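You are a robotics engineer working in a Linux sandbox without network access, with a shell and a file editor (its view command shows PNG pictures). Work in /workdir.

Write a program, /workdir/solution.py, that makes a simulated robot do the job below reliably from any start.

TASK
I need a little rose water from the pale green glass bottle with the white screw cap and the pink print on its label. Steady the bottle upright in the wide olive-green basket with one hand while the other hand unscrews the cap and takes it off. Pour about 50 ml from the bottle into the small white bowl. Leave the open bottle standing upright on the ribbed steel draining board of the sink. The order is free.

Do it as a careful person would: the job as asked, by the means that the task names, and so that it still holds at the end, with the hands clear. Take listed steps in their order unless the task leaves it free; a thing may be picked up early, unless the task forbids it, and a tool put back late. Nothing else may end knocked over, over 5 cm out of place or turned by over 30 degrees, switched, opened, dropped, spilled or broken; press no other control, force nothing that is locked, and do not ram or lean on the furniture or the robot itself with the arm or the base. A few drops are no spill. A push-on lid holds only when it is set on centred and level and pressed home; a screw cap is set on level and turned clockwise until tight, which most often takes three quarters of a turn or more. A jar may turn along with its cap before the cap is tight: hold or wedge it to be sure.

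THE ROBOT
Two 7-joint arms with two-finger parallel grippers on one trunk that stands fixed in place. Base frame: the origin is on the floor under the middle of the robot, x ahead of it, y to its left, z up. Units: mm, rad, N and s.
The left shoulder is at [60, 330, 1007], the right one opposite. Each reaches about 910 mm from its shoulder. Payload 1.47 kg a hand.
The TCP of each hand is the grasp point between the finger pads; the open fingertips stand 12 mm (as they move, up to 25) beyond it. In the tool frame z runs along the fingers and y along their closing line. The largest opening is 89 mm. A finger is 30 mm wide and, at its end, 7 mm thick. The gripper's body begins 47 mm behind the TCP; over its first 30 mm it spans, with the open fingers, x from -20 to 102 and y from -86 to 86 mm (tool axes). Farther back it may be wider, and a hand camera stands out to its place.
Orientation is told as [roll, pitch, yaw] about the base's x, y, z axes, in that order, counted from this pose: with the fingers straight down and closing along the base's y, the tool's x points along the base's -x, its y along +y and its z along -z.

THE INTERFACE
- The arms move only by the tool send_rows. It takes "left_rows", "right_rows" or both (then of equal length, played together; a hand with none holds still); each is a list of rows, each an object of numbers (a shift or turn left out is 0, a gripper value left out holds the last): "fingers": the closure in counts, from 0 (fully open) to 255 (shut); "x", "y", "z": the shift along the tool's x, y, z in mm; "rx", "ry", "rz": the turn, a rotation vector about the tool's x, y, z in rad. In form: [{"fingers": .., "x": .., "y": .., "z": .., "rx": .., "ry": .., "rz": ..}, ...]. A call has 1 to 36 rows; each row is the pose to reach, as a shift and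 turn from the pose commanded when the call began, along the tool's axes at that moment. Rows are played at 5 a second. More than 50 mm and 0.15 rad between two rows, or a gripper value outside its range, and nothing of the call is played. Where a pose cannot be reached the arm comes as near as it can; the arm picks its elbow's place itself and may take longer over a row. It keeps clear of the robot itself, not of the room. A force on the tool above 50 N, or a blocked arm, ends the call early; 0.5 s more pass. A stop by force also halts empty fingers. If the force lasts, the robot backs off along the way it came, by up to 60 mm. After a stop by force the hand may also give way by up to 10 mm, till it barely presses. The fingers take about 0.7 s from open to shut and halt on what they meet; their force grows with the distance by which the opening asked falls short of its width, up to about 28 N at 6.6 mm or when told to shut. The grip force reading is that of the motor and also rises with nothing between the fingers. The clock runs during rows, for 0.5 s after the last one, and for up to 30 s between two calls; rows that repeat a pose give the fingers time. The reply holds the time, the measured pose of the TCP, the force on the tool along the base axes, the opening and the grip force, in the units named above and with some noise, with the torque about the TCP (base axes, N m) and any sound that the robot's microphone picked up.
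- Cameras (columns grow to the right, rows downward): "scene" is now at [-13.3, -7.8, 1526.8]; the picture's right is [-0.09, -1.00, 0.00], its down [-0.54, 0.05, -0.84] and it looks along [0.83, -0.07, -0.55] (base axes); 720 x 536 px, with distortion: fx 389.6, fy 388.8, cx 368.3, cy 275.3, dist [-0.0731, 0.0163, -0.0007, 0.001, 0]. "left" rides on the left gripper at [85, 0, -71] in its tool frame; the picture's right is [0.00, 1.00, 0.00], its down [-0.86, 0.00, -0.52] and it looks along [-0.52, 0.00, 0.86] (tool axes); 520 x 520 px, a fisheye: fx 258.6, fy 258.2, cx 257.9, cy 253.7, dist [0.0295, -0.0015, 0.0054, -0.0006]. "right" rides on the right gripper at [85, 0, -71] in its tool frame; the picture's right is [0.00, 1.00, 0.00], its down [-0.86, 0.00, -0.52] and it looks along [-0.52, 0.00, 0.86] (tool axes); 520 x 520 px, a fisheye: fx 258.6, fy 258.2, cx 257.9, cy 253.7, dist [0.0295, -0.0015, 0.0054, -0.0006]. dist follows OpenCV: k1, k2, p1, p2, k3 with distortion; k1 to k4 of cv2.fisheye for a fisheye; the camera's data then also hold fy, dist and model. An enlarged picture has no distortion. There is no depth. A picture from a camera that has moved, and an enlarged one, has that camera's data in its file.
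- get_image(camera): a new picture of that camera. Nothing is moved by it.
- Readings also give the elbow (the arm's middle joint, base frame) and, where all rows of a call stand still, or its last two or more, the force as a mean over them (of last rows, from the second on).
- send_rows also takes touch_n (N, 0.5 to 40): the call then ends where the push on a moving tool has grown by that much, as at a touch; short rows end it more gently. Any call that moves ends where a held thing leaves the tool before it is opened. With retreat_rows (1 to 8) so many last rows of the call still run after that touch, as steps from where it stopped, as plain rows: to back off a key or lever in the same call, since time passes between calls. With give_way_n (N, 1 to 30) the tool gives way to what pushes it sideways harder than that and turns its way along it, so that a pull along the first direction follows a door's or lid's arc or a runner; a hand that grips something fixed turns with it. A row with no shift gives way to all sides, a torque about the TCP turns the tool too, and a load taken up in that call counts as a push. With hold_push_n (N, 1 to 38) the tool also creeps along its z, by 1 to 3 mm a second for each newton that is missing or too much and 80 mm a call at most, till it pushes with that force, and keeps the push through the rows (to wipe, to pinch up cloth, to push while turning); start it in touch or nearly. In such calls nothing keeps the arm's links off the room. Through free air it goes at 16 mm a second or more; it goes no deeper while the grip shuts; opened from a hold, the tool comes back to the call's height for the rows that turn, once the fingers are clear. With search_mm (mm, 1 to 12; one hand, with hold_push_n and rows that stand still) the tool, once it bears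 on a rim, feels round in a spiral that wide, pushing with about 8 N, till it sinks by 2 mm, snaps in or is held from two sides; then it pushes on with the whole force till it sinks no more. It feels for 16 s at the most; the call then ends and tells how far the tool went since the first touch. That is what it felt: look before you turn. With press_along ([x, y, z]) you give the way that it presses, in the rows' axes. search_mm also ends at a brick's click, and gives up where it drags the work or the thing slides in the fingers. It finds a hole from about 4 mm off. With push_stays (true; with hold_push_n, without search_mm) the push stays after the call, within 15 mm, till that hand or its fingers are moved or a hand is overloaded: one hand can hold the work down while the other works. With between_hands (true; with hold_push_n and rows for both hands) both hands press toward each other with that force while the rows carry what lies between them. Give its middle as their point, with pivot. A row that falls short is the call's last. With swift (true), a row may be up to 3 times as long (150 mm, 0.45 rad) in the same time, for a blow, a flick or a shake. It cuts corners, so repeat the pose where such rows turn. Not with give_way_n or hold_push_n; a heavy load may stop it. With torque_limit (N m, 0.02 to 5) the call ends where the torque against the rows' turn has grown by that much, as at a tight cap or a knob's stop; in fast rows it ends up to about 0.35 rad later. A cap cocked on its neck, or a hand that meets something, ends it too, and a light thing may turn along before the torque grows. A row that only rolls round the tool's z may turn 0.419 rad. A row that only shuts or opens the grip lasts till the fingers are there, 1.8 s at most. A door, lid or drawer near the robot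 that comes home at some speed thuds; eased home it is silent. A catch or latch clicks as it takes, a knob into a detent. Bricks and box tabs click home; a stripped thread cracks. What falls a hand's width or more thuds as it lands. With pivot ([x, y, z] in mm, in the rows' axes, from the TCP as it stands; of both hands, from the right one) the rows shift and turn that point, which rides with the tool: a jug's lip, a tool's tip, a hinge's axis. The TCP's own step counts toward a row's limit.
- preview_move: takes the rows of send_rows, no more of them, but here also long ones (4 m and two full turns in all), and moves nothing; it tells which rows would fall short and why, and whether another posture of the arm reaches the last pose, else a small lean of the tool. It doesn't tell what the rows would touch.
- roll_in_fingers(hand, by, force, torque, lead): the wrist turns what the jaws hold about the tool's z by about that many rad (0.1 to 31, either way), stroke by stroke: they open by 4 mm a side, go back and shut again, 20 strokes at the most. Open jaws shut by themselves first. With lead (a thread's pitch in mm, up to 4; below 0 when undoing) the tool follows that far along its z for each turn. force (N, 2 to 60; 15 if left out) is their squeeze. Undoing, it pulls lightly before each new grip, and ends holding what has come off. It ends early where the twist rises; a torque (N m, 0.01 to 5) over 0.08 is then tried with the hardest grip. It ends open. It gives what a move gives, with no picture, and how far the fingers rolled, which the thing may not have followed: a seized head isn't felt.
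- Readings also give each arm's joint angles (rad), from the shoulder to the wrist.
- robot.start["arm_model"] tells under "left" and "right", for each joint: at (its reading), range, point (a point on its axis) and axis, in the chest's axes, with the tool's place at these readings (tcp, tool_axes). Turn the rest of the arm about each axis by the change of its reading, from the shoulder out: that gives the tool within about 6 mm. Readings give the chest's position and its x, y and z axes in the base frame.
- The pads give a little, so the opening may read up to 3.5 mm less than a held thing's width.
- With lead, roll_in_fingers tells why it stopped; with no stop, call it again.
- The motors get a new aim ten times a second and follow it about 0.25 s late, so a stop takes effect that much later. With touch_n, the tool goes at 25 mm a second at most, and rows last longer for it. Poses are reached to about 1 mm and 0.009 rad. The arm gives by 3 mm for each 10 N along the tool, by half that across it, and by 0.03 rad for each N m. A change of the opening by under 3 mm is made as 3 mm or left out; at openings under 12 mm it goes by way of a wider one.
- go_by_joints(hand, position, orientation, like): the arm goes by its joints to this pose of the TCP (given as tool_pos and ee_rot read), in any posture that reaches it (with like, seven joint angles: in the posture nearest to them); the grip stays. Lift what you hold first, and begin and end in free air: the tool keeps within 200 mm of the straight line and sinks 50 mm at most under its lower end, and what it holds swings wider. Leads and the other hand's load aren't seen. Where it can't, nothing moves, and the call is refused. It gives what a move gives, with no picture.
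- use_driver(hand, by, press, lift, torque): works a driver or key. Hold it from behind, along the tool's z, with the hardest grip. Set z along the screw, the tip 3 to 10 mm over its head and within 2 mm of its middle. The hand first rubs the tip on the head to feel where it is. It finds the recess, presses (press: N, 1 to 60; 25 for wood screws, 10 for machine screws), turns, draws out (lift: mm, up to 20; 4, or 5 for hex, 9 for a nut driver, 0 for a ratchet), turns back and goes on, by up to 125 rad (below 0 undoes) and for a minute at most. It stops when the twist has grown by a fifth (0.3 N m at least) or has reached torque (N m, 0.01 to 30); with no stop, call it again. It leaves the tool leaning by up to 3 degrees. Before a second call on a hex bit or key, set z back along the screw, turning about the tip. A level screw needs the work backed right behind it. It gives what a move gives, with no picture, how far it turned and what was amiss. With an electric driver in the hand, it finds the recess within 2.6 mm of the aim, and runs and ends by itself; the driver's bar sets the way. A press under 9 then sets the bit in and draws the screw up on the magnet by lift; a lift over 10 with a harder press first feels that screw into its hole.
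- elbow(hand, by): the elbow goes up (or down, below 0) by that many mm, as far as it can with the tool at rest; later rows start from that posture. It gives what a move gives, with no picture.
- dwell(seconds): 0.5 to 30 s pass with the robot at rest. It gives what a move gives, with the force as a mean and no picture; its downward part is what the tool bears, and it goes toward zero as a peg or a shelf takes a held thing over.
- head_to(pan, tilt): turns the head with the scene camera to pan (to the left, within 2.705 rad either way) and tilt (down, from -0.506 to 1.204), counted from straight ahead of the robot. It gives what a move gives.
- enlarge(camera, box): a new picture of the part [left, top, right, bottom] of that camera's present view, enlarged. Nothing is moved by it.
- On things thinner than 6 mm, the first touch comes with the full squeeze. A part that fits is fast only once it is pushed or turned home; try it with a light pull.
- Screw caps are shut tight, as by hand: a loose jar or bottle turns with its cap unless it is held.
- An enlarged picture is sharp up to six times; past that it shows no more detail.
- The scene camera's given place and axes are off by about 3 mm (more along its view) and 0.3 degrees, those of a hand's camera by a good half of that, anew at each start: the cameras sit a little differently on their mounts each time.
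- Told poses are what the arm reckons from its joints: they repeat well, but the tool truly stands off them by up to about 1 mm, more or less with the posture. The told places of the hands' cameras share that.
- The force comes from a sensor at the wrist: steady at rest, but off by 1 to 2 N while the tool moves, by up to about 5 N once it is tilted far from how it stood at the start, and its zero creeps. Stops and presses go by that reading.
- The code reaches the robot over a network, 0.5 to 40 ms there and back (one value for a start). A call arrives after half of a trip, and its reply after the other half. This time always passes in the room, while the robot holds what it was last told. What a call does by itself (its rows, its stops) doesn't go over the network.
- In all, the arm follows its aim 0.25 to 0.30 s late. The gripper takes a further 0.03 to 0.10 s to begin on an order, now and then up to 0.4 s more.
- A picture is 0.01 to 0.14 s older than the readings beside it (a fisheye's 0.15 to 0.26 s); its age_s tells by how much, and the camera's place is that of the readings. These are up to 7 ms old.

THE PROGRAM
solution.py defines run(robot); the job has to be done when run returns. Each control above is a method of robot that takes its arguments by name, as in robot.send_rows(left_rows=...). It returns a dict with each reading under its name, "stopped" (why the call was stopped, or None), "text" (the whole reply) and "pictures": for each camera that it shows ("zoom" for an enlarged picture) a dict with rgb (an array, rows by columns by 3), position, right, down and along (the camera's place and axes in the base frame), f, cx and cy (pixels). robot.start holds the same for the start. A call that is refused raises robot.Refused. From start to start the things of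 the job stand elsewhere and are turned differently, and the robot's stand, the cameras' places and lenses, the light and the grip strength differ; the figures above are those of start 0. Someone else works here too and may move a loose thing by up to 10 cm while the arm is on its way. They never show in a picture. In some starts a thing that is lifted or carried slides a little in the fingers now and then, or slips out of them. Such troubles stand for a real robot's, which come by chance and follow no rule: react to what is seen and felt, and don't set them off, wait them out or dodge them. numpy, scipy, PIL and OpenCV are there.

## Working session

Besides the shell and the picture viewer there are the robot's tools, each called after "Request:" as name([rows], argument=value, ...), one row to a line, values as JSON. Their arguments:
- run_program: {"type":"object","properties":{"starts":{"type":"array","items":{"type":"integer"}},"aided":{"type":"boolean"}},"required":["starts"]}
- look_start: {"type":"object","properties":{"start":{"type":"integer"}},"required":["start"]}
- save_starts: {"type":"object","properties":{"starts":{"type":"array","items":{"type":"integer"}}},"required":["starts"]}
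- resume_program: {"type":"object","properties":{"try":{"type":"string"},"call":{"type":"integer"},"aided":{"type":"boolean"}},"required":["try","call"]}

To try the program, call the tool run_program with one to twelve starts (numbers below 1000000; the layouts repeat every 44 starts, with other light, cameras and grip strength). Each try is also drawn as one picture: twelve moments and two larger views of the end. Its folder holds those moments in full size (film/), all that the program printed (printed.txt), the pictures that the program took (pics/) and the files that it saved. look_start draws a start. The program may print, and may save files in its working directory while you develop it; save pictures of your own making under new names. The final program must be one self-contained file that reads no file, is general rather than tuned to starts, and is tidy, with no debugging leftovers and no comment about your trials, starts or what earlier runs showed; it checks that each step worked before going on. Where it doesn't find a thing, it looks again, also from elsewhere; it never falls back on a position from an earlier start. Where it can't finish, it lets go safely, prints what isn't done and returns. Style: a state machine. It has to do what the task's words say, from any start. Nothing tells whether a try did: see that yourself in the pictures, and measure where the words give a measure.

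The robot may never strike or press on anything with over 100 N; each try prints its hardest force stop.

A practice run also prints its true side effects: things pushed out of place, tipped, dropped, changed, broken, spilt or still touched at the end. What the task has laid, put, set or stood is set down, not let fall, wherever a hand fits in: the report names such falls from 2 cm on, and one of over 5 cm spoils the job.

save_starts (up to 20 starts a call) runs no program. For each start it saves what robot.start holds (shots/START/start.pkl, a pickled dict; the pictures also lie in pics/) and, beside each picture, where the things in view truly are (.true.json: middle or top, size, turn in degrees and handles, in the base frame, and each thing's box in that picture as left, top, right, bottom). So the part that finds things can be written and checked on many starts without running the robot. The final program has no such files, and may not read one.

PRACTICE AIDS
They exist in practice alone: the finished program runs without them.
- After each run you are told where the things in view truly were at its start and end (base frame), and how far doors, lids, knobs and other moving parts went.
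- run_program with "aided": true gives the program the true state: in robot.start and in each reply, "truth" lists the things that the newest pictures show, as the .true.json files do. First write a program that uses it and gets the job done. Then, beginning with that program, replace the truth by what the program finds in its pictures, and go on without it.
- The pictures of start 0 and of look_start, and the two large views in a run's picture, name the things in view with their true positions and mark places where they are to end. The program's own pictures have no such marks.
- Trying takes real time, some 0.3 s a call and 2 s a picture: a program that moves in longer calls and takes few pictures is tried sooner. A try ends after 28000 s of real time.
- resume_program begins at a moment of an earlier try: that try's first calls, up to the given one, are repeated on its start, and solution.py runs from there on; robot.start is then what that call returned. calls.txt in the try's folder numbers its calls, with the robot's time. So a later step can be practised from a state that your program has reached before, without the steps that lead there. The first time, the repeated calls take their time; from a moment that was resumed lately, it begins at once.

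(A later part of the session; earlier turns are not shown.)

```bash
cd /workdir; ls; ls src dev runs; nproc; free -g; cat src/00_head.py src/10_view.py src/30_hand.py
```

```text
__pycache__
dev
pics
runs
shots
solution.py
src
start0
tab.py
dev:
e1.py
e2.py
e3.py
e4.py
e5.py
e6.py
e7.py
e8.py
e9.py
hist.py
job_truth.py
k1.py
k2.py
k3.py
k4.py
k5.py
k6.py
k7.py
k8.py
lib.py
m1.py
m2.py
mont.py
t1.py
u1.py
u2.py
v.py

runs:
002_start1
004_start0
005_start0
006_start0
007_start0
008_start0
009_start0
010_start0
011_start0
012_start0
013_start4
014_start4
015_start4
016_start19
017_start19
017_start24
017_start27
018_start1
018_start19
018_start25
019_start10
019_start11
019_start12
019_start13
019_start2
019_start28
019_start3
019_start5
019_start6
019_start7
019_start8
019_start9

src:
00_head.py
10_view.py
30_hand.py
2
               total        used        free      shared  buff/cache   available
Mem:               3           0           3           0           0           3
Swap:              0           0           0
"""Pour about 50 ml of rose water into the white bowl and leave the bottle on the draining board.

The left hand steadies the bottle in the basket while the right hand turns the cap off from the
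side, stroke by stroke, and lays it on the board. The left hand pours, watched by the right
hand's camera, and stands the bottle back in the basket, because the board is beyond its reach.
The right hand carries it on from there. Units: mm, N, s and ml; angles in degrees unless noted.
"""
import warnings
from collections import namedtuple

import cv2
import numpy as np
from scipy import ndimage
from scipy.spatial.transform import Rotation

UP = np.array([0.0, 0.0, 1.0])

# The bottle; heights count from its foot.
BOTTLE_RADIUS = 34.0
BOTTLE_OUTLINE = np.array([(0, 34), (35, 34), (70, 34), (105, 34), (140, 34), (160, 31), (185, 22),
                           (211, 13), (248, 13)], float)
STRIPES, COLLAR_HEIGHT, LIP_HEIGHT = (48.5, 122.0), 232.0, 248.0
CAP_BOTTOM, CAP_TOP, CAP_RADIUS = 235.0, 251.0, 16.0

# The basket and the bowl; heights count from the worktop.
BASKET_RADIUS, BASKET_HEIGHT, BASKET_FLOOR = 150.0, 78.0, 4.0
BOWL_RADIUS, BOWL_HEIGHT = 54.5, 61.0
WORKTOP = 890.0

# The grasps. A hand comes from the side with its camera up and its fingers dipping a little.
BODY_GRIP_HEIGHT, BODY_GRIP_DIP, BODY_GRIP_SHORT = 112.0, 14.0, 3.0
CAP_GRIP_HEIGHT, CAP_GRIP_DIP, CAP_GRIP_SHORT = 255.0, 30.0, 9.0
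OPEN, ROUND_CAP, SHUT = 0, 125, 255

# The pour.
WANTED_ML = 50.0
NEWTON_PER_ML = 0.00981

SHOULDER = {"left": np.array([60.0, 330.0, 1007.0]), "right": np.array([60.0, -330.0, 1007.0])}
CAMERA_IN_TOOL, CAMERA_DIP = np.array([85.0, 0.0, -71.0]), 31.2


class Failed(Exception):
    """A step that could not be done."""


# ---------------------------------------------------------------------------------------------
# Geometry
# ---------------------------------------------------------------------------------------------

Pose = namedtuple("Pose", "p R")
FINGERS_DOWN = np.diag([-1.0, 1.0, -1.0])


def unit(v):
    return np.asarray(v, float) / np.linalg.norm(v)


def turn(rotvec):
    return Rotation.from_rotvec(rotvec).as_matrix()


def rotvec(R):
    return Rotation.from_matrix(R).as_rotvec()


def heading(yaw):
    return np.array([np.cos(np.radians(yaw)), np.sin(np.radians(yaw)), 0.0])


def yaw_of(v):
    return float(np.degrees(np.arctan2(v[1], v[0])))


def apart(a, b):
    """The level distance between two points."""
    return float(np.hypot(a[0] - b[0], a[1] - b[1]))


def at_height(p, z):
    return np.array([p[0], p[1], z])


def from_side(yaw, dip):
    """Tool axes with the camera up and the fingers pointing along yaw, dip below the level."""
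    z = np.cos(np.radians(dip)) * heading(yaw) - np.sin(np.radians(dip)) * UP
    y = heading(yaw - 90)
    return np.column_stack([np.cross(y, z), y, z])


def shifted(pose, back=0.0, up=0.0):
    return Pose(pose.p - back * pose.R[:, 2] + up * UP, pose.R)


def blend(a, b, t):
    return Pose(a.p + t * (b.p - a.p), turn(t * rotvec(b.R @ a.R.T)) @ a.R)


def reach_to_spare(hand, pose):
    """How much farther the wrist could go from the shoulder with the tool at this pose."""
    wrist = pose.R.T @ (pose.p - SHOULDER[hand]) - [0, 0, 247]
    return 649 - np.hypot(wrist[2], np.hypot(wrist[0], wrist[1]) - 76)


class Bottle(namedtuple("Bottle", "foot axis")):
    """Where the bottle is, in the base frame or in the frame of the hand that holds it."""

    def at(self, height):
        return self.foot + height * self.axis

    @property
    def tilt(self):
        return float(np.degrees(np.arccos(np.clip(self.axis[2], -1, 1))))

    def in_tool(self, pose):
        return Bottle(pose.R.T @ (self.foot - pose.p), pose.R.T @ self.axis)

    def in_base(self, pose):
        return Bottle(pose.p + pose.R @ self.foot, pose.R @ self.axis)

    def skin(self):
        """Points all over the glass."""
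        u = unit(np.cross(self.axis, [0.3, 1.0, 0.1]))
        v = np.cross(self.axis, u)
        angles = np.arange(16) * np.pi / 8
        ring = np.outer(np.cos(angles), u) + np.outer(np.sin(angles), v)
        return np.vstack([self.at(h) + r * ring for h, r in BOTTLE_OUTLINE])


HAND_CORNERS = np.array(
    [(sx * x, sy * y, z) for sx in (-1, 1) for sy in (-1, 1) for x, y, z in
     [(15, 48, 18), (15, 55, -20), (8, 82, -62), (24, 50, -48), (38, 48, -150), (45, 45, -250)]]
    + [(x, sy * 17, z) for sy in (-1, 1) for x, z in
       [(-56, -82), (-56, -118), (109, -85), (93, -63), (72, -75)]], float)


# ---------------------------------------------------------------------------------------------
# Seeing: models of the things are laid over the pictures and moved until they fit
# ---------------------------------------------------------------------------------------------

class View:
    """A picture with its camera, split into layers that do not depend on the exposure."""

    def __init__(self, picture):
        red, green, blue = np.moveaxis(np.log(np.asarray(picture["rgb"], np.float32) + 12), -1, 0)
        self.layers = {"bright": (red + green + blue) / 3, "pink": red - green, "blue": blue - red,
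                       "green": green - (red + blue) / 2, "olive": green - blue}
        self.smoothed = {}
        self.shape = red.shape
        self.position = np.array(picture["position"], float)
        self.axes = Rotation.from_matrix([picture["right"], picture["down"], picture["along"]]).as_matrix()
        self.f = picture["f"]
        self.focal = np.array([self.f, picture.get("fy", self.f)], np.float32)
        self.centre = np.array([picture["cx"], picture["cy"]], np.float32)
        self.dist = [float(k) for k in picture.get("dist", [0] * 5)]
        self.fisheye = picture.get("model") == "fisheye"

    def project(self, points):
        """The pixels [column, row] of points in the base frame."""
        x, y, z = np.moveaxis(((points - self.position) @ self.axes.T).astype(np.float32), -1, 0)
        if self.fisheye:
            k1, k2, k3, k4 = self.dist
            r = np.hypot(x, y) + 1e-6
            angle = np.arctan2(r, z)
            a2 = angle * angle
            scale = angle * (1 + a2 * (k1 + a2 * (k2 + a2 * (k3 + a2 * k4)))) / r
            u, v = x * scale, y * scale
        else:
            k1, k2, p1, p2, k3 = self.dist
            x, y = x / np.maximum(z, 1), y / np.maximum(z, 1)
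            r2 = np.minimum(x * x + y * y, 4)
            scale = 1 + r2 * (k1 + r2 * (k2 + r2 * k3))
            u = x * scale + 2 * p1 * x * y + p2 * (r2 + 2 * x * x)
            v = y * scale + p1 * (r2 + 2 * y * y) + 2 * p2 * x * y
        return np.stack([u, v], -1) * self.focal + self.centre

    def read(self, points, blur, *layers):
        """The layers' values at the points, smoothed over blur mm; NaN outside the picture."""
        distance = np.linalg.norm(points.reshape(-1, 3)[::97].mean(0) - self.position)
        sigma = max(0.5, round(2 * blur * self.f / distance) / 2)
        pixels = self.project(points).reshape(len(points), -1, 2).astype(np.float32)
        values = []
        for layer in layers:
            if (layer, sigma) not in self.smoothed:
                self.smoothed[layer, sigma] = cv2.GaussianBlur(self.layers[layer], (0, 0), sigma)
            found = cv2.remap(self.smoothed[layer, sigma], pixels, None, cv2.INTER_LINEAR, borderValue=np.nan)
            values.append(found.reshape(points.shape[:-1]))
        return values if len(layers) > 1 else values[0]

    def rings(self, feet, axes, circles, angles):
        """Points [thing, circle, angle] on the circles (height, radius) of round things. Angle 0
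        faces the camera."""
        axes = np.broadcast_to(axes, feet.shape)
        across = np.cross(axes, self.position - feet)
        across /= np.linalg.norm(across, axis=1, keepdims=True)
        facing, angles = np.cross(across, axes), np.radians(angles)[:, None]
        outward = np.cos(angles) * facing[:, None] + np.sin(angles) * across[:, None]
        heights, radii = np.transpose(circles)[:, :, None, None]
        return feet[:, None, None] + heights * axes[:, None, None] + radii * outward[:, None]


def agreement(contrast, full):
    """The share of the last axis that shows a contrast, each point counting 1 at the most."""
    return np.nan_to_num(np.clip(contrast / full, -0.3, 1)).mean(-1)


def search(match, centre, reach, step):
    """The place within reach (x, y) of a centre that matches best, and its match."""
    best, reach = np.array(centre, float), np.broadcast_to(reach, 2)
    while True:
        x, y = (np.arange(-int(r / step), int(r / step) + 1) * step for r in reach)
        places = best + np.stack(np.meshgrid(x, y, [0.0]), -1).reshape(-1, 3)
        matches = np.concatenate([match(places[i:i + 2000], max(0.5, 0.4 * step))
                                  for i in range(0, len(places), 2000)])
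        best = places[np.argmax(matches)]
        if step < 0.6:
            return best, float(matches.max())
        reach, step = (1.5 * step, 1.5 * step), step / 3


def bottle_match(view, feet, axes, blur):
    """Two pink stripes bound the white label, with dark glass beyond them; a white collar on top."""
    low, high = STRIPES
    circles = [(h, BOTTLE_RADIUS) for h in (low, high, low + 7, high - 7, low - 10, high + 10)]
    circles += [(COLLAR_HEIGHT, 15.5), (COLLAR_HEIGHT - 9, 13)]
    pink, bright = view.read(view.rings(feet, axes, circles, np.linspace(-72, 72, 15)), blur, "pink", "bright")
    stripes = agreement(pink[:, :2] - np.maximum(pink[:, 2:4], pink[:, 4:6]), 0.5).mean(1)
    label = agreement(bright[:, 2:4] - bright[:, 4:6], 0.5).mean(1)
    return 0.65 * stripes + 0.2 * label + 0.15 * agreement(bright[:, 6] - bright[:, 7], 0.6)


def bowl_match(view, feet, blur):
    """A bright rim with the dark worktop behind it, beside it and in front of the bowl's foot."""
    gap = 1 + 1.5 * blur
    rim = [(BOWL_HEIGHT, BOWL_RADIUS - gap), (BOWL_HEIGHT, BOWL_RADIUS + gap)]
    edge = view.read(view.rings(feet, UP, rim, np.linspace(75, 285, 29)), blur, "bright")
    inside = view.read(view.rings(feet, UP, [(BOWL_HEIGHT, 20), (BOWL_HEIGHT, 42)], np.arange(0, 360, 40)), blur, "bright")
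    front = view.read(view.rings(feet, UP, [(BOWL_HEIGHT, 42), (0, 66)], np.linspace(-90, 90, 9)), blur, "bright")
    spotted = np.nan_to_num(np.minimum(np.abs(inside[:, 0] - inside[:, 1]), 0.5), nan=0.5).mean(1)
    return 0.75 * agreement(edge[:, 0] - edge[:, 1], 1.3) + 0.25 * agreement(front[:, 0] - front[:, 1], 1.0) - 0.5 * spotted


# ---------------------------------------------------------------------------------------------
# The robot
# ---------------------------------------------------------------------------------------------

class Body:
    """The robot's controls, with its newest readings."""

    def __init__(self, robot):
        self.robot = robot
        self.readings = robot.start

    def call(self, control, **arguments):
        reply = getattr(self.robot, control)(**arguments)
        if "left_tool_pos" in reply:
            self.readings = reply
        return reply

    def view(self, camera):
        return View(self.call("get_image", camera=camera)["pictures"][camera])

    def close_up(self, camera, wide, point, radius):
        """An enlarged view of what lies within radius of a point, given a wide view from there."""
        u, v = wide.project(point)
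        half = radius * wide.f / np.linalg.norm(point - wide.position)
        rows, columns = wide.shape
        box = np.clip([u - half, v - half, u + half, v + half], 0, [columns, rows, columns, rows])
        if min(box[2] - box[0], box[3] - box[1]) < half:
            return None
        reply = self.call("enlarge", camera=camera, box=[int(round(side)) for side in box])
        return View(reply["pictures"]["zoom"])


class Hand:
    """One arm, moved by poses in the base frame."""

    def __init__(self, body, name):
        self.body, self.name = body, name
        self.aim = self.pose

    def reading(self, what):
        return self.body.readings[f"{self.name}_{what}"]

    @property
    def pose(self):
        R = Rotation.from_euler("xyz", self.reading("ee_rot")).as_matrix() @ FINGERS_DOWN
        return Pose(np.array(self.reading("tool_pos"), float), R)

    @property
    def opening(self):
        return self.reading("grip_width")

    def play(self, poses, fingers=None, **options):
        """Goes through the poses, one a row. Tells whether the last one was reached."""
        for first in range(0, len(poses), 36):
            part = poses[first:first + 36]
            rows = []
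            for pose in part:
                step = np.r_[self.aim.R.T @ (pose.p - self.aim.p), rotvec(self.aim.R.T @ pose.R)]
                rows.append(dict(zip(("x", "y", "z", "rx", "ry", "rz"), map(float, step))))
                if fingers is not None:
                    rows[-1]["fingers"] = fingers
            stopped = self.body.call("send_rows", **{self.name + "_rows": rows}, **options)["stopped"]
            now, self.aim = self.pose, part[-1]
            if stopped or (np.linalg.norm(now.p - self.aim.p) > 7
                           or np.linalg.norm(rotvec(now.R @ self.aim.R.T)) > 0.05):
                self.aim = now
                return False
        return True

    def move(self, *stations, step=35.0, swing=0.11, **options):
        """Goes through the stations in straight lines, easing in and out."""
        stations = [self.aim, *stations]
        lengths = [max(np.linalg.norm(b.p - a.p) / step, np.linalg.norm(rotvec(b.R @ a.R.T)) / swing, 1e-6)
                   for a, b in zip(stations, stations[1:])]
        marks = np.r_[0, np.cumsum(lengths)]
        count = int(np.ceil(marks[-1])) + (2 if marks[-1] > 1 else 0)
        speed = np.minimum(1, np.minimum(np.arange(count) + 1, np.arange(count)[::-1] + 1) / 3)
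        poses = []
        for mark in np.cumsum(speed) / speed.sum() * marks[-1]:
            i = min(np.searchsorted(marks, mark, side="right"), len(lengths)) - 1
            poses.append(blend(stations[i], stations[i + 1], (mark - marks[i]) / lengths[i]))
        return self.play(poses, **options)

    def go(self, *stations, **options):
        """A move that has to arrive."""
        if not self.move(*stations, **options) and not self.move(stations[-1], **options):
            raise Failed(f"the {self.name} hand did not get to {stations[-1].p.round()}")

    def swing_to(self, pose, posture):
        with warnings.catch_warnings():
            warnings.simplefilter("ignore")
            angles = Rotation.from_matrix(pose.R @ FINGERS_DOWN).as_euler("xyz")
        self.body.call("go_by_joints", hand=self.name, position=pose.p.tolist(),
                       orientation=angles.tolist(), like=list(posture))
        self.aim = pose if np.linalg.norm(self.pose.p - pose.p) < 4 else self.pose

    def grip(self, fingers):
        self.body.call("send_rows", **{self.name + "_rows": [{"fingers": fingers}]})

    def force(self, seconds=0.5):
        """The mean force on the tool at rest."""
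        self.body.call("dwell", seconds=seconds)
        return np.array(self.reading("mean force"))
```

```bash
cd /workdir; cat dev/job_truth.py; cat dev/v.py; cat dev/t1.py; cat dev/mont.py
```

```text
READY = {"left": (Pose(np.array([600.0, 420.0, 1130.0]), from_side(-10, 14)), [-1.6, 0.55, 1.8, 2.5, 0.2, -0.45, -0.7]),
         "right": (Pose(np.array([570.0, -350.0, 1150.0]), from_side(0, 25)), [1.65, 1.1, -2.0, 2.35, 2.1, 0.75, -1.25])}
import pickle
LOG = open('log.txt', 'w')
def print(*a):
    LOG.write(' '.join(map(str, a)) + '\n'); LOG.flush()
def run(robot):
    try: job(robot)
    except Exception as e:
        import traceback; print(traceback.format_exc()); import builtins; builtins.print('FAILED', repr(e))
def job(robot):
    body = Body(robot); L, Rt = Hand(body, 'left'), Hand(body, 'right')
    T = {}; n = [0]; E = []; H = []
    call = body.call
    def logged(control, **k):
        o = call(control, **k)
        for t in o.get('truth', []): T[t['name']] = t
        H.append(dict(control=control, t=body.readings['time_s'], tag=tag[0], truth={t['name']: (t['centre'], t.get('tilt'), t.get('yaw')) for t in o.get('truth', []) if t['name'] in ('bottle of rose water', 'lid', 'white bowl', 'herb basket')}, r={k: v for k, v in o.items() if k not in ('pictures', 'truth', 'text')})); pickle.dump(H, open('H.pkl', 'wb'))
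        if o.get('stopped'): print('   stop', body.readings['time_s'], o['stopped'][:90])
        extra = [l for l in o['text'].split('\n') if not l.startswith(('left_', 'right_', 'time_s', 'chest', 'head', 'stopped', 'truth')) and 'joints allow' not in l]
        if 'right_elbow' in o: E.append(np.r_[o['time_s'], o['right_elbow'], o['left_elbow'], o['right_joint angles'], o['left_joint angles']]); np.save('E.npy', E)
        if extra and control not in ('get_image', 'enlarge'): print('   text', extra[:3])
        if control in ('get_image', 'enlarge'):
            n[0] += 1
            pic = list(o['pictures'].values())[0]
            pickle.dump(dict(pic, ncall=len(H), truth={t['name']: t for t in o.get('truth', [])}, allt=dict(T), left=tuple(L.pose), rightp=tuple(Rt.pose), t=body.readings['time_s']), open('%s_%s%s.pkl' % (tag[0], k['camera'], '_z%d' % n[0] if control == 'enlarge' else ''), 'wb'))
        return o
    body.call = logged; tag = ['x']
    def view(cam, t): tag[0] = t; return body.view(cam)
    def rep(h, t): print(t, body.readings['time_s'], h.name[0], h.pose.p, 'F', h.reading('contact_force'), 'w', h.opening, h.reading('grasp_force'), 'q', np.round(h.reading('joint angles'), 1).tolist(), 'elbow', h.reading('elbow'))
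    def tb(): return Bottle(np.array(T['bottle of rose water']['centre']) - 124 * UP, UP)
    def tw(): return np.array(T['white bowl']['centre'])
    def inhand(h, t):
        b = T['bottle of rose water']; print('  inhand', t, (h.pose.R.T @ (b['centre'] - h.pose.p)).round(1), 'tilt', b['tilt'], 'w', h.opening, h.reading('grasp_force'), 'bowl', tw())
    for h in (L, Rt): h.swing_to(*READY[h.name]); rep(h, 'ready')
    body.call('head_to', pan=0.0, tilt=0.58)
    sc = view('scene', 'a0'); b = tb(); C = b.foot.copy(); top = 890
    body.close_up('scene', sc, b.at(125), 170); body.close_up('scene', sc, tw(), 130); body.close_up('scene', sc, at_height(C + [0, -260, 0], 890), 230)
    view('left', 'a0'); view('right', 'a0')
    def take(h, yaw, t):
        R = from_side(yaw, BODY_GRIP_DIP)
        for back, up in ((150, 60), (75, 20)):
            b = tb(); g = Pose(b.at(BODY_GRIP_HEIGHT) - BODY_GRIP_SHORT * R[:, 2], R)
            h.go(shifted(g, back, up)); view(h.name, '%s%d' % (t, back)); print(t, back, tb().foot)
        b = tb(); g = Pose(b.at(BODY_GRIP_HEIGHT) - BODY_GRIP_SHORT * R[:, 2], R)
        h.move(g, step=12, touch_n=5); view(h.name, t + '0'); f = h.force(); h.grip(SHUT); rep(h, 'gripped'); view(h.name, t + 'grip')
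        return b.in_tool(h.pose), f
    held, tare = take(L, yaw_of(C - SHOULDER['left']) - 8, 'b')
    b = tb(); mid = yaw_of(b.foot - SHOULDER['right'])
    def cap(yaw, up=0):
        R = from_side(yaw, CAP_GRIP_DIP); return Pose(b.at(CAP_GRIP_HEIGHT + up) - CAP_GRIP_SHORT * R[:, 2], R)
    half = max(a for a in range(15, 36) if a == 15 or reach_to_spare('right', cap(mid + a, 45)) > 12); print('half', half, mid)
    Rt.go(shifted(cap(mid), 120, 20), fingers=OPEN); view('right', 'c0'); view('scene', 'c0'); b = tb()
    Rt.go(shifted(cap(mid - half), 70)); view('right', 'c1'); b = tb(); print('cap', T['lid']['centre'])
    Rt.move(cap(mid - half), step=12, touch_n=5, fingers=ROUND_CAP); view('right', 'c2')
    rise = 0
    for k in range(14):
        Rt.grip(SHUT); f0 = Rt.reading('contact_force')
        Rt.play([cap(mid + a * half, rise + (a + 1) * half / 75) for a in np.linspace(-1, 1, 12)[1:]]); rise += half / 37.5 * 0.8
        f1 = Rt.reading('contact_force')
        free = Rt.move(cap(mid + half, rise + 12), step=3, touch_n=4)
        print('stroke', k, f0, f1, Rt.opening, free, np.round(Rt.reading('joint angles'), 1).tolist())
        if free: break
        Rt.move(cap(mid + half, rise)); Rt.grip(ROUND_CAP)
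        Rt.play([cap(mid + a * half, rise) for a in np.linspace(1, -1, 10)[1:]])
    Rt.go(cap(mid + half, 45)); view('right', 'c3'); rep(Rt, 'cap off')
    R = from_side(10, CAP_GRIP_DIP); spot = at_height(C + [50, -330, 0], top)
    over = Pose(spot + (CAP_GRIP_HEIGHT - CAP_BOTTOM) * UP - CAP_GRIP_SHORT * R[:, 2], R)
    Rt.go(shifted(over, 0, 270), shifted(over, 0, 20)); view('right', 'd0'); rep(Rt, 'over')
    Rt.move(shifted(over, 0, -8), step=2, touch_n=3); rep(Rt, 'cap down'); Rt.grip(100); Rt.go(shifted(Rt.aim, 0, 30), shifted(over, 100, 200), fingers=None); Rt.grip(OPEN)
    view('right', 'd1'); print('lid', T['lid'])
    # pour
    held = tb().in_tool(L.pose)
    L.go(shifted(L.aim, 0, 100), step=20); w = L.force() - tare; print('weight', w); view('left', 'd2'); view('right', 'd2')
    W = tw()
    def floor(P):
        f = np.full(len(P), float(top))
        f = np.where(np.hypot(*(P - C)[:, :2].T) < BASKET_RADIUS + 15, top + BASKET_HEIGHT, f)
        return np.where(np.hypot(*(P - W)[:, :2].T) < BOWL_RADIUS + 12, np.maximum(f, top + BOWL_HEIGHT), f)
    def pour(yaw, tilt):
        d = heading(yaw + 90); R = turn(np.radians(tilt) * np.cross(UP, d)) @ from_side(yaw, BODY_GRIP_DIP)
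        Rm = turn(np.radians(max(tilt, 60)) * np.cross(UP, d)) @ from_side(yaw, BODY_GRIP_DIP)
        p = at_height(W + 3 * d - Rm @ held.at(LIP_HEIGHT), 0)
        P = p + np.vstack([HAND_CORNERS, held.skin()]) @ R.T
        f = floor(P) if tilt > 60 else np.maximum(floor(P), top + BASKET_HEIGHT + 8)
        z = max((f + 14 - P[:, 2]).max(), top + BOWL_HEIGHT + 42 - (R @ held.at(LIP_HEIGHT))[2])
        return Pose(p + z * UP, R)
    def cost(yaw):
        spare = min(reach_to_spare('left', pour(yaw, t)) for t in (0, 60, 80, 100))
        return held.in_base(pour(yaw, 88)).at(LIP_HEIGHT)[2] + 5 * max(0, 25 - spare) + 0.5 * abs(yaw + 48)
    yaw = min(range(-70, -30, 3), key=cost); print('pour yaw', yaw, cost(yaw), [reach_to_spare('left', pour(yaw, t)).round() for t in (0, 60, 80, 100)])
    L.go(Pose(at_height(pour(yaw, 0).p, L.aim.p[2]), pour(yaw, 0).R), step=25); rep(L, 'beside')
    L.go(*[pour(yaw, t) for t in range(10, 61, 10)], step=20, swing=0.08); rep(L, 'tilt60')
    def watch():
        best = None
        for az in range(40, 100, 5):
            for far in (230, 260, 300, 340):
                eye = at_height(W - far * heading(az), top + 385); R = from_side(min(az, (az + yaw_of(eye - SHOULDER['right'])) / 2), 22)
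                pose = Pose(eye - R @ CAMERA_IN_TOOL, R)
                c = abs(az - (yaw + 90 + 50)) + 0.1 * far + 5 * max(0, 30 - reach_to_spare('right', pose)) + max(0, pose.p[0] - C[0] - 70)
                if best is None or c < best[0]: best = c, pose, az, far
        print('watch', best[0], best[2:]); return best[1]
    wp = watch(); Rt.go(Pose(at_height(Rt.aim.p, wp.p[2] + 30), Rt.aim.R), wp); rep(Rt, 'watch')
    wide = view('right', 'e60'); inhand(L, 60); W = tw(); body.close_up('right', wide, W + 15 * UP, 75)
    L.go(*[pour(yaw, t) for t in (65, 70, 75, 80, 84)], step=20, swing=0.05)
    wide = view('right', 'e84'); view('left', 'e84'); inhand(L, 84); W = tw(); body.close_up('right', wide, W + 15 * UP, 75)
    print('before', [L.force()[2] for i in range(2)])
    poured = 0; tilt = 90.5
    while poured < 40 and tilt < 100:
        tilt += 1.5
        L.move(pour(yaw, tilt)); f = []
        while True:
            tag[0] = 'p%d_%d' % (tilt * 10, len(f)); body.close_up('right', wide, W + 15 * UP, 75)
            f.append(float(L.force()[2]))
            if poured + (f[-1] - f[0]) / NEWTON_PER_ML > 40 or (len(f) > 3 and f[-1] - f[-4] < 0.04): break
        poured += max(0, (f[-1] - f[0] + 0.5 * (f[2] - f[0] if len(f) > 2 else 0)) / NEWTON_PER_ML)
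        print('  tilt', tilt, f, round(poured))
    tag[0] = 'p999_0'; body.close_up('right', wide, W + 15 * UP, 75)
    view('right', 'e90'); inhand(L, tilt)
    L.move(pour(yaw, tilt - 8)); print('after', [L.force()[2] for i in range(2)]); tag[0] = 'q0'; body.close_up('right', wide, W + 15 * UP, 75)
    L.move(pour(yaw, 60)); wide = view('right', 'q1'); body.close_up('right', wide, W + 15 * UP, 75); inhand(L, 60)
    Rg = from_side(yaw_of(C - SHOULDER['right']) + 8, BODY_GRIP_DIP)
    Rt.go(shifted(Pose(C + 112 * UP, Rg), 260, 110))
    L.go(*[pour(yaw, t) for t in range(50, -1, -10)], step=20, swing=0.08)
    R = from_side(yaw_of(C - SHOULDER['left']) - 8, BODY_GRIP_DIP); down = Pose(C - R @ held.foot, R)
    L.go(shifted(L.aim, 0, 10), shifted(down, 0, 100), shifted(down, 0, 30), step=25); view('right', 'f0'); view('left', 'f0'); inhand(L, 'over basket'); print('weight', L.force() - tare)
    L.move(shifted(down, 0, -20), step=3, touch_n=5); rep(L, 'down'); print(L.force() - tare, L.pose.p - down.p)
    L.grip(OPEN); L.go(shifted(L.aim, 75, 25), shifted(L.aim, 220, 110)); view('left', 'f1'); print(T['bottle of rose water'])
    held, tare = take(Rt, yaw_of(C - SHOULDER['right']) + 8, 'g')
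    Rt.go(shifted(Rt.aim, 0, 100), step=20); print('weight', Rt.force() - tare)
    R = from_side(10, BODY_GRIP_DIP); down = Pose(at_height(C + [-30, -250, 0], top) - R @ held.foot, R)
    Rt.go(shifted(down, 0, 104), shifted(down, 0, 30), step=25); view('right', 'h0'); view('scene', 'h0'); inhand(Rt, 'over board')
    Rt.move(shifted(down, 0, -20), step=3, touch_n=5); rep(Rt, 'down'); print(Rt.force() - tare, Rt.pose.p - down.p)
    Rt.grip(OPEN); Rt.go(shifted(Rt.aim, 75, 25), shifted(Rt.aim, 120, 110)); view('right', 'h1'); print(T['bottle of rose water'])
    sc = view('scene', 'i0'); body.close_up('scene', sc, W, 90)
import sys,pickle,glob,time; sys.path.insert(0,'/workdir/dev')
exec(open('/workdir/src/00_head.py').read()+open('/workdir/src/10_view.py').read())
np.set_printoptions(precision=2,suppress=True,linewidth=200)
def ld(f): return pickle.load(open(f,'rb'))
RUNS=sorted(glob.glob('/workdir/runs/01[489]_*'))
def tfoot(d): return np.array(d['allt']['bottle of rose water']['centre'])-124*UP
def tbowl(d): return at_height(d['allt']['white bowl']['centre'],890)
def draw(d,v,sets,scale=1):
    im=cv2.resize(d['rgb'][...,::-1].copy(),None,fx=scale,fy=scale,interpolation=cv2.INTER_CUBIC)
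    for pts,col in sets:
        for p in v.project(np.reshape(pts,(-1,3))):
            if np.isfinite(p).all(): cv2.circle(im,(int(round((p[0]+.5)*scale-.5)),int(round((p[1]+.5)*scale-.5))),1,col,-1)
    return im
from v import *
for tag,reach,step in (('a0_scene',(330,450),5),('a0_right',(330,450),5),('a0_scene_z2',30,4),('b150_left',120,5),('b75_left',120,4),('g150_right',120,5),('g75_right',120,4),('f1_left',120,5),('h1_right',120,5),('c0_right',50,4),('i0_scene',120,5)):
    out=[];t0=time.time()
    for r in RUNS:
        if not glob.glob(r+'/'+tag+'.pkl'): continue
        d=ld(r+'/'+tag+'.pkl'); v=View(d); c=tfoot(d); c0=np.array([780,0,894.]) if reach==(330,450) else c+[21,-13,0]
        p,m=search(lambda P,b:bottle_match(v,P,UP,b),c0,reach,step); out.append([*(p-c)[:2],m])
    out=np.array(out); print('bottle',tag,len(out),'mean',out.mean(0),'sd',out.std(0),'max',np.abs(out).max(0)[:2],'minscore',out[:,2].min().round(2),'t',round((time.time()-t0)/len(out),2))
for tag,reach,step in (('a0_scene',(330,550),7),('a0_scene_z3',30,4),('c0_right',120,6),('c3_right',120,6),('e60_right',120,6),('e60_right_z*',20,3),('e84_right_z*',20,3),('q0_right_z*',20,3),('a0_left',(330,550),7),('b150_left',120,6)):
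    out=[];t0=time.time()
    for r in RUNS:
        f=glob.glob(r+'/'+tag+'.pkl')
        if not f: continue
        d=ld(f[0]); v=View(d); c=tbowl(d); c0=np.array([780,0,890.]) if reach==(330,550) else c+[11,-13,0]
        p,m=search(lambda P,b:bowl_match(v,P,b),c0,reach,step); out.append([*(p-c)[:2],m])
    out=np.array(out); print('bowl',tag,len(out),'mean',out.mean(0),'sd',out.std(0),'max',np.abs(out).max(0)[:2],'minscore',out[:,2].min().round(2),'t',round((time.time()-t0)/len(out),2))
import sys,pickle,numpy as np,cv2
def load(f):
    if f.endswith('.pkl'): return pickle.load(open(f,'rb'))['rgb'][:,:,::-1].copy()
    return cv2.imread(f)
def mont(fs,out,cols,h=540):
    ims=[load(f) if isinstance(f,str) else f for f in fs]
    ims=[cv2.resize(i,(int(i.shape[1]*h/i.shape[0]),h),interpolation=cv2.INTER_AREA if i.shape[0]>h else cv2.INTER_CUBIC) for i in ims]
    w=max(i.shape[1] for i in ims); rows=-(-len(ims)//cols)
    M=np.zeros((rows*h,cols*w,3),np.uint8)
    for k,i in enumerate(ims): M[k//cols*h:k//cols*h+h,k%cols*w:k%cols*w+i.shape[1]]=i
    cv2.imwrite(out,M)
if __name__=='__main__': mont(sys.argv[4:],sys.argv[1],int(sys.argv[2]),int(sys.argv[3]))
```

```bash
cd /workdir; ls runs/019_start5; cat runs/019_start5/log.txt | cut -c1-260; R=runs/019_start5; python3 dev/mont.py /tmp/m1.png 4 480 $R/a0_scene.pkl $R/a0_right.pkl $R/b75_left.pkl $R/c0_right.pkl $R/c1_right.pkl $R/c2_right.pkl $R/c3_right.pkl $R/d2_right.pkl $R/e60_right.pkl $R/e84_right.pkl $R/f0_right.pkl $R/h0_scene.pkl
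```

```text
E.npy
H.pkl
a0_left.pkl
a0_right.pkl
a0_scene.pkl
a0_scene_z2.pkl
a0_scene_z3.pkl
a0_scene_z4.pkl
b0_left.pkl
b150_left.pkl
b75_left.pkl
bgrip_left.pkl
c0_right.pkl
c0_scene.pkl
c1_right.pkl
c2_right.pkl
c3_right.pkl
calls.txt
d0_right.pkl
d1_right.pkl
d2_left.pkl
d2_right.pkl
e60_right.pkl
e60_right_z21.pkl
e84_left.pkl
e84_right.pkl
e84_right_z24.pkl
e90_right.pkl
f0_left.pkl
f0_right.pkl
f1_left.pkl
film
film.png
g0_right.pkl
g150_right.pkl
g75_right.pkl
ggrip_right.pkl
h0_right.pkl
h0_scene.pkl
h1_right.pkl
i0_scene.pkl
i0_scene_z46.pkl
log.txt
p920_0_right_z25.pkl
p920_1_right_z26.pkl
p920_2_right_z27.pkl
p920_3_right_z28.pkl
p920_4_right_z29.pkl
p999_0_right_z30.pkl
pics
printed.txt
q0_right_z32.pkl
q1_right.pkl
q1_right_z34.pkl
solution.py
ready 4.4 l [ 600.1  420.1 1129.7] F [0.3, -0.1, 0.3] w 88.8 0.0 q [-2.0, 0.7, 2.0, 2.5, 0.1, -0.3, -0.8] elbow [21.9, 507.7, 1243.2]
ready 7.8 r [ 569.3 -350.1 1150. ] F [0.2, 0.2, 0.5] w 88.8 0.0 q [1.8, 1.1, -2.2, 2.4, 1.8, 0.9, -1.2] elbow [47.0, -82.9, 1173.2]
b 150 [710. -60. 894.]
b 75 [710. -60. 894.]
gripped 20.8 l [ 707.4  -58.7 1006.6] F [-0.3, 0.0, 0.3] w 66.4 27.4 q [-0.1, 0.9, 1.0, 1.8, 0.2, -0.6, -0.8] elbow [306.9, 321.9, 1172.1]
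half 35 22.557246634705653
cap [710.0, -60.0, 1138.0]
   stop 34.9 stopped in row 3 (right hand): the force on the tool changed by as much as was asked; the 
stroke 0 [-0.4, -0.2, 0.5] [-0.3, -0.5, 0.0] 31.2 False [1.2, 0.8, -1.6, 1.5, 1.9, 1.4, -1.4]
   stop 44.2 stopped in row 4 (right hand): the force on the tool changed by as much as was asked; the 
stroke 1 [0.2, 0.1, 0.4] [-1.2, 0.2, 0.5] 31.2 False [1.2, 0.8, -1.6, 1.5, 1.8, 1.4, -1.4]
   stop 54.2 stopped in row 4 (right hand): the force on the tool changed by as much as was asked; the 
stroke 2 [0.3, 0.4, 0.5] [-0.6, 0.5, 0.5] 31.2 False [1.2, 0.8, -1.5, 1.5, 1.8, 1.3, -1.4]
stroke 3 [0.6, 1.8, 0.4] [0.5, 0.0, 0.6] 31.2 True [1.2, 0.7, -1.5, 1.5, 1.7, 1.3, -1.4]
cap off 66.6 r [ 705.5  -66.8 1198.1] F [0.0, 0.3, -0.1] w 31.2 27.9 q [1.2, 0.7, -1.5, 1.4, 1.7, 1.3, -1.4] elbow [183.0, -175.1, 1229.1]
over 71.2 r [ 752.4 -392.8  935.2] F [0.2, 0.4, 0.3] w 31.2 28.5 q [0.9, 1.0, -1.3, 1.9, 2.3, 0.9, -1.7] elbow [254.0, -159.1, 1155.0]
   stop 74.5 stopped in row 14 (right hand): the force on the tool changed by as much as was asked; the
cap down 74.5 r [ 752.9 -392.4  915.6] F [-0.1, 0.4, 0.8] w 31.2 27.9 q [0.9, 1.0, -1.3, 1.9, 2.3, 0.9, -1.7] elbow [259.1, -158.8, 1148.0]
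lid {'name': 'lid', 'centre': [761.0, -392.0, 898.0], 'size': [32.0, 32.0, 16.0], 'yaw': 143.0, 'tilt': 0, 'foot_top_z': [890.0, 906.0]}
weight [-0.11  0.04 -9.77]
pour yaw -49 993.5 [np.float64(340.0), np.float64(321.0), np.float64(340.0), np.float64(340.0)]
beside 86.1 l [ 559.1  195.6 1113. ] F [0.3, 0.1, -9.3] w 66.4 27.6 q [-1.7, 1.0, 1.9, 2.5, -0.2, -0.0, -0.7] elbow [84.9, 571.0, 1178.9]
tilt60 89.9 l [ 559.1  196.2 1082.7] F [0.5, 0.0, -9.3] w 66.4 27.2 q [-1.6, 1.2, 1.8, 2.5, 0.3, 0.2, -0.4] elbow [107.0, 602.0, 1119.0]
watch 24.0 (90, 230)
watch 93.9 r [ 660.9   72.4 1169.3] F [0.0, 0.5, -0.1] w 88.8 0.0 q [1.5, 0.8, -1.5, 1.6, 2.0, 1.2, -1.4] elbow [135.0, -125.1, 1209.0]
  inhand 60 [12.3 -0.5 -0.3] tilt 60 w 66.4 27.3 bowl [645. 272. 920.]
  inhand 84 [12.   0.3 -0.1] tilt 84 w 66.4 28.0 bowl [645. 272. 920.]
before [np.float64(-9.57), np.float64(-9.59)]
  tilt 92.0 [-9.39, -9.24, -9.14, -9.04, -8.99] 54
  inhand 92.0 [12.4 -0.3  0.4] tilt 92 w 66.4 27.3 bowl [645. 272. 920.]
after [np.float64(-8.97), np.float64(-8.98)]
  inhand 60 [11.9 -0.8  0.1] tilt 60 w 66.4 27.4 bowl [645. 272. 920.]
  inhand over basket [11.9 -0.4 -0.2] tilt 0 w 66.4 27.3 bowl [645. 272. 920.]
weight [-0.14 -0.08 -9.18]
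   stop 126.8 stopped in row 14 (left hand): the force on the tool changed by as much as was asked; the 
down 126.8 l [ 704.8  -56.4 1006.7] F [0.2, -0.1, -4.1] w 66.4 27.5 q [-0.1, 0.8, 0.9, 1.8, 0.2, -0.6, -0.8] elbow [302.0, 321.0, 1179.0]
[-0.23  0.15 -4.52] [-0.30609525  0.77107727  0.19841382]
{'name': 'bottle of rose water', 'centre': [707.0, -58.0, 1018.0], 'size': [68.0, 68.0, 248.0], 'yaw': -89.0, 'tilt': 0, 'foot_top_z': [894.0, 1142.0]}
g 150 [707. -58. 894.]
g 75 [707. -58. 894.]
gripped 142.0 r [ 703.5  -59.5 1006.4] F [1.3, -1.7, 2.9] w 67.2 27.4 q [1.5, 1.1, -1.5, 2.0, 2.6, 0.8, -1.7] elbow [120.1, -72.0, 1143.0]
weight [-0.04  0.13 -8.95]
  inhand over board [11.7 -0.5  0.7] tilt 0 w 67.2 28.2 bowl [645. 272. 920.]
   stop 153.3 stopped in row 14 (right hand): the force on the tool changed by as much as was asked; the
down 153.3 r [ 676.  -310.1 1002.6] F [0.5, 0.6, -4.3] w 67.2 27.8 q [1.4, 0.9, -1.6, 2.3, 2.6, 0.9, -1.9] elbow [145.2, -102.0, 1179.2]
[-0.21  0.25 -4.38] [0.20034703 0.0530716  0.21408605]
{'name': 'bottle of rose water', 'centre': [680.0, -309.0, 1014.0], 'size': [68.0, 68.0, 248.0], 'yaw': -108.0, 'tilt': 0, 'foot_top_z': [890.0, 1138.0]}
```

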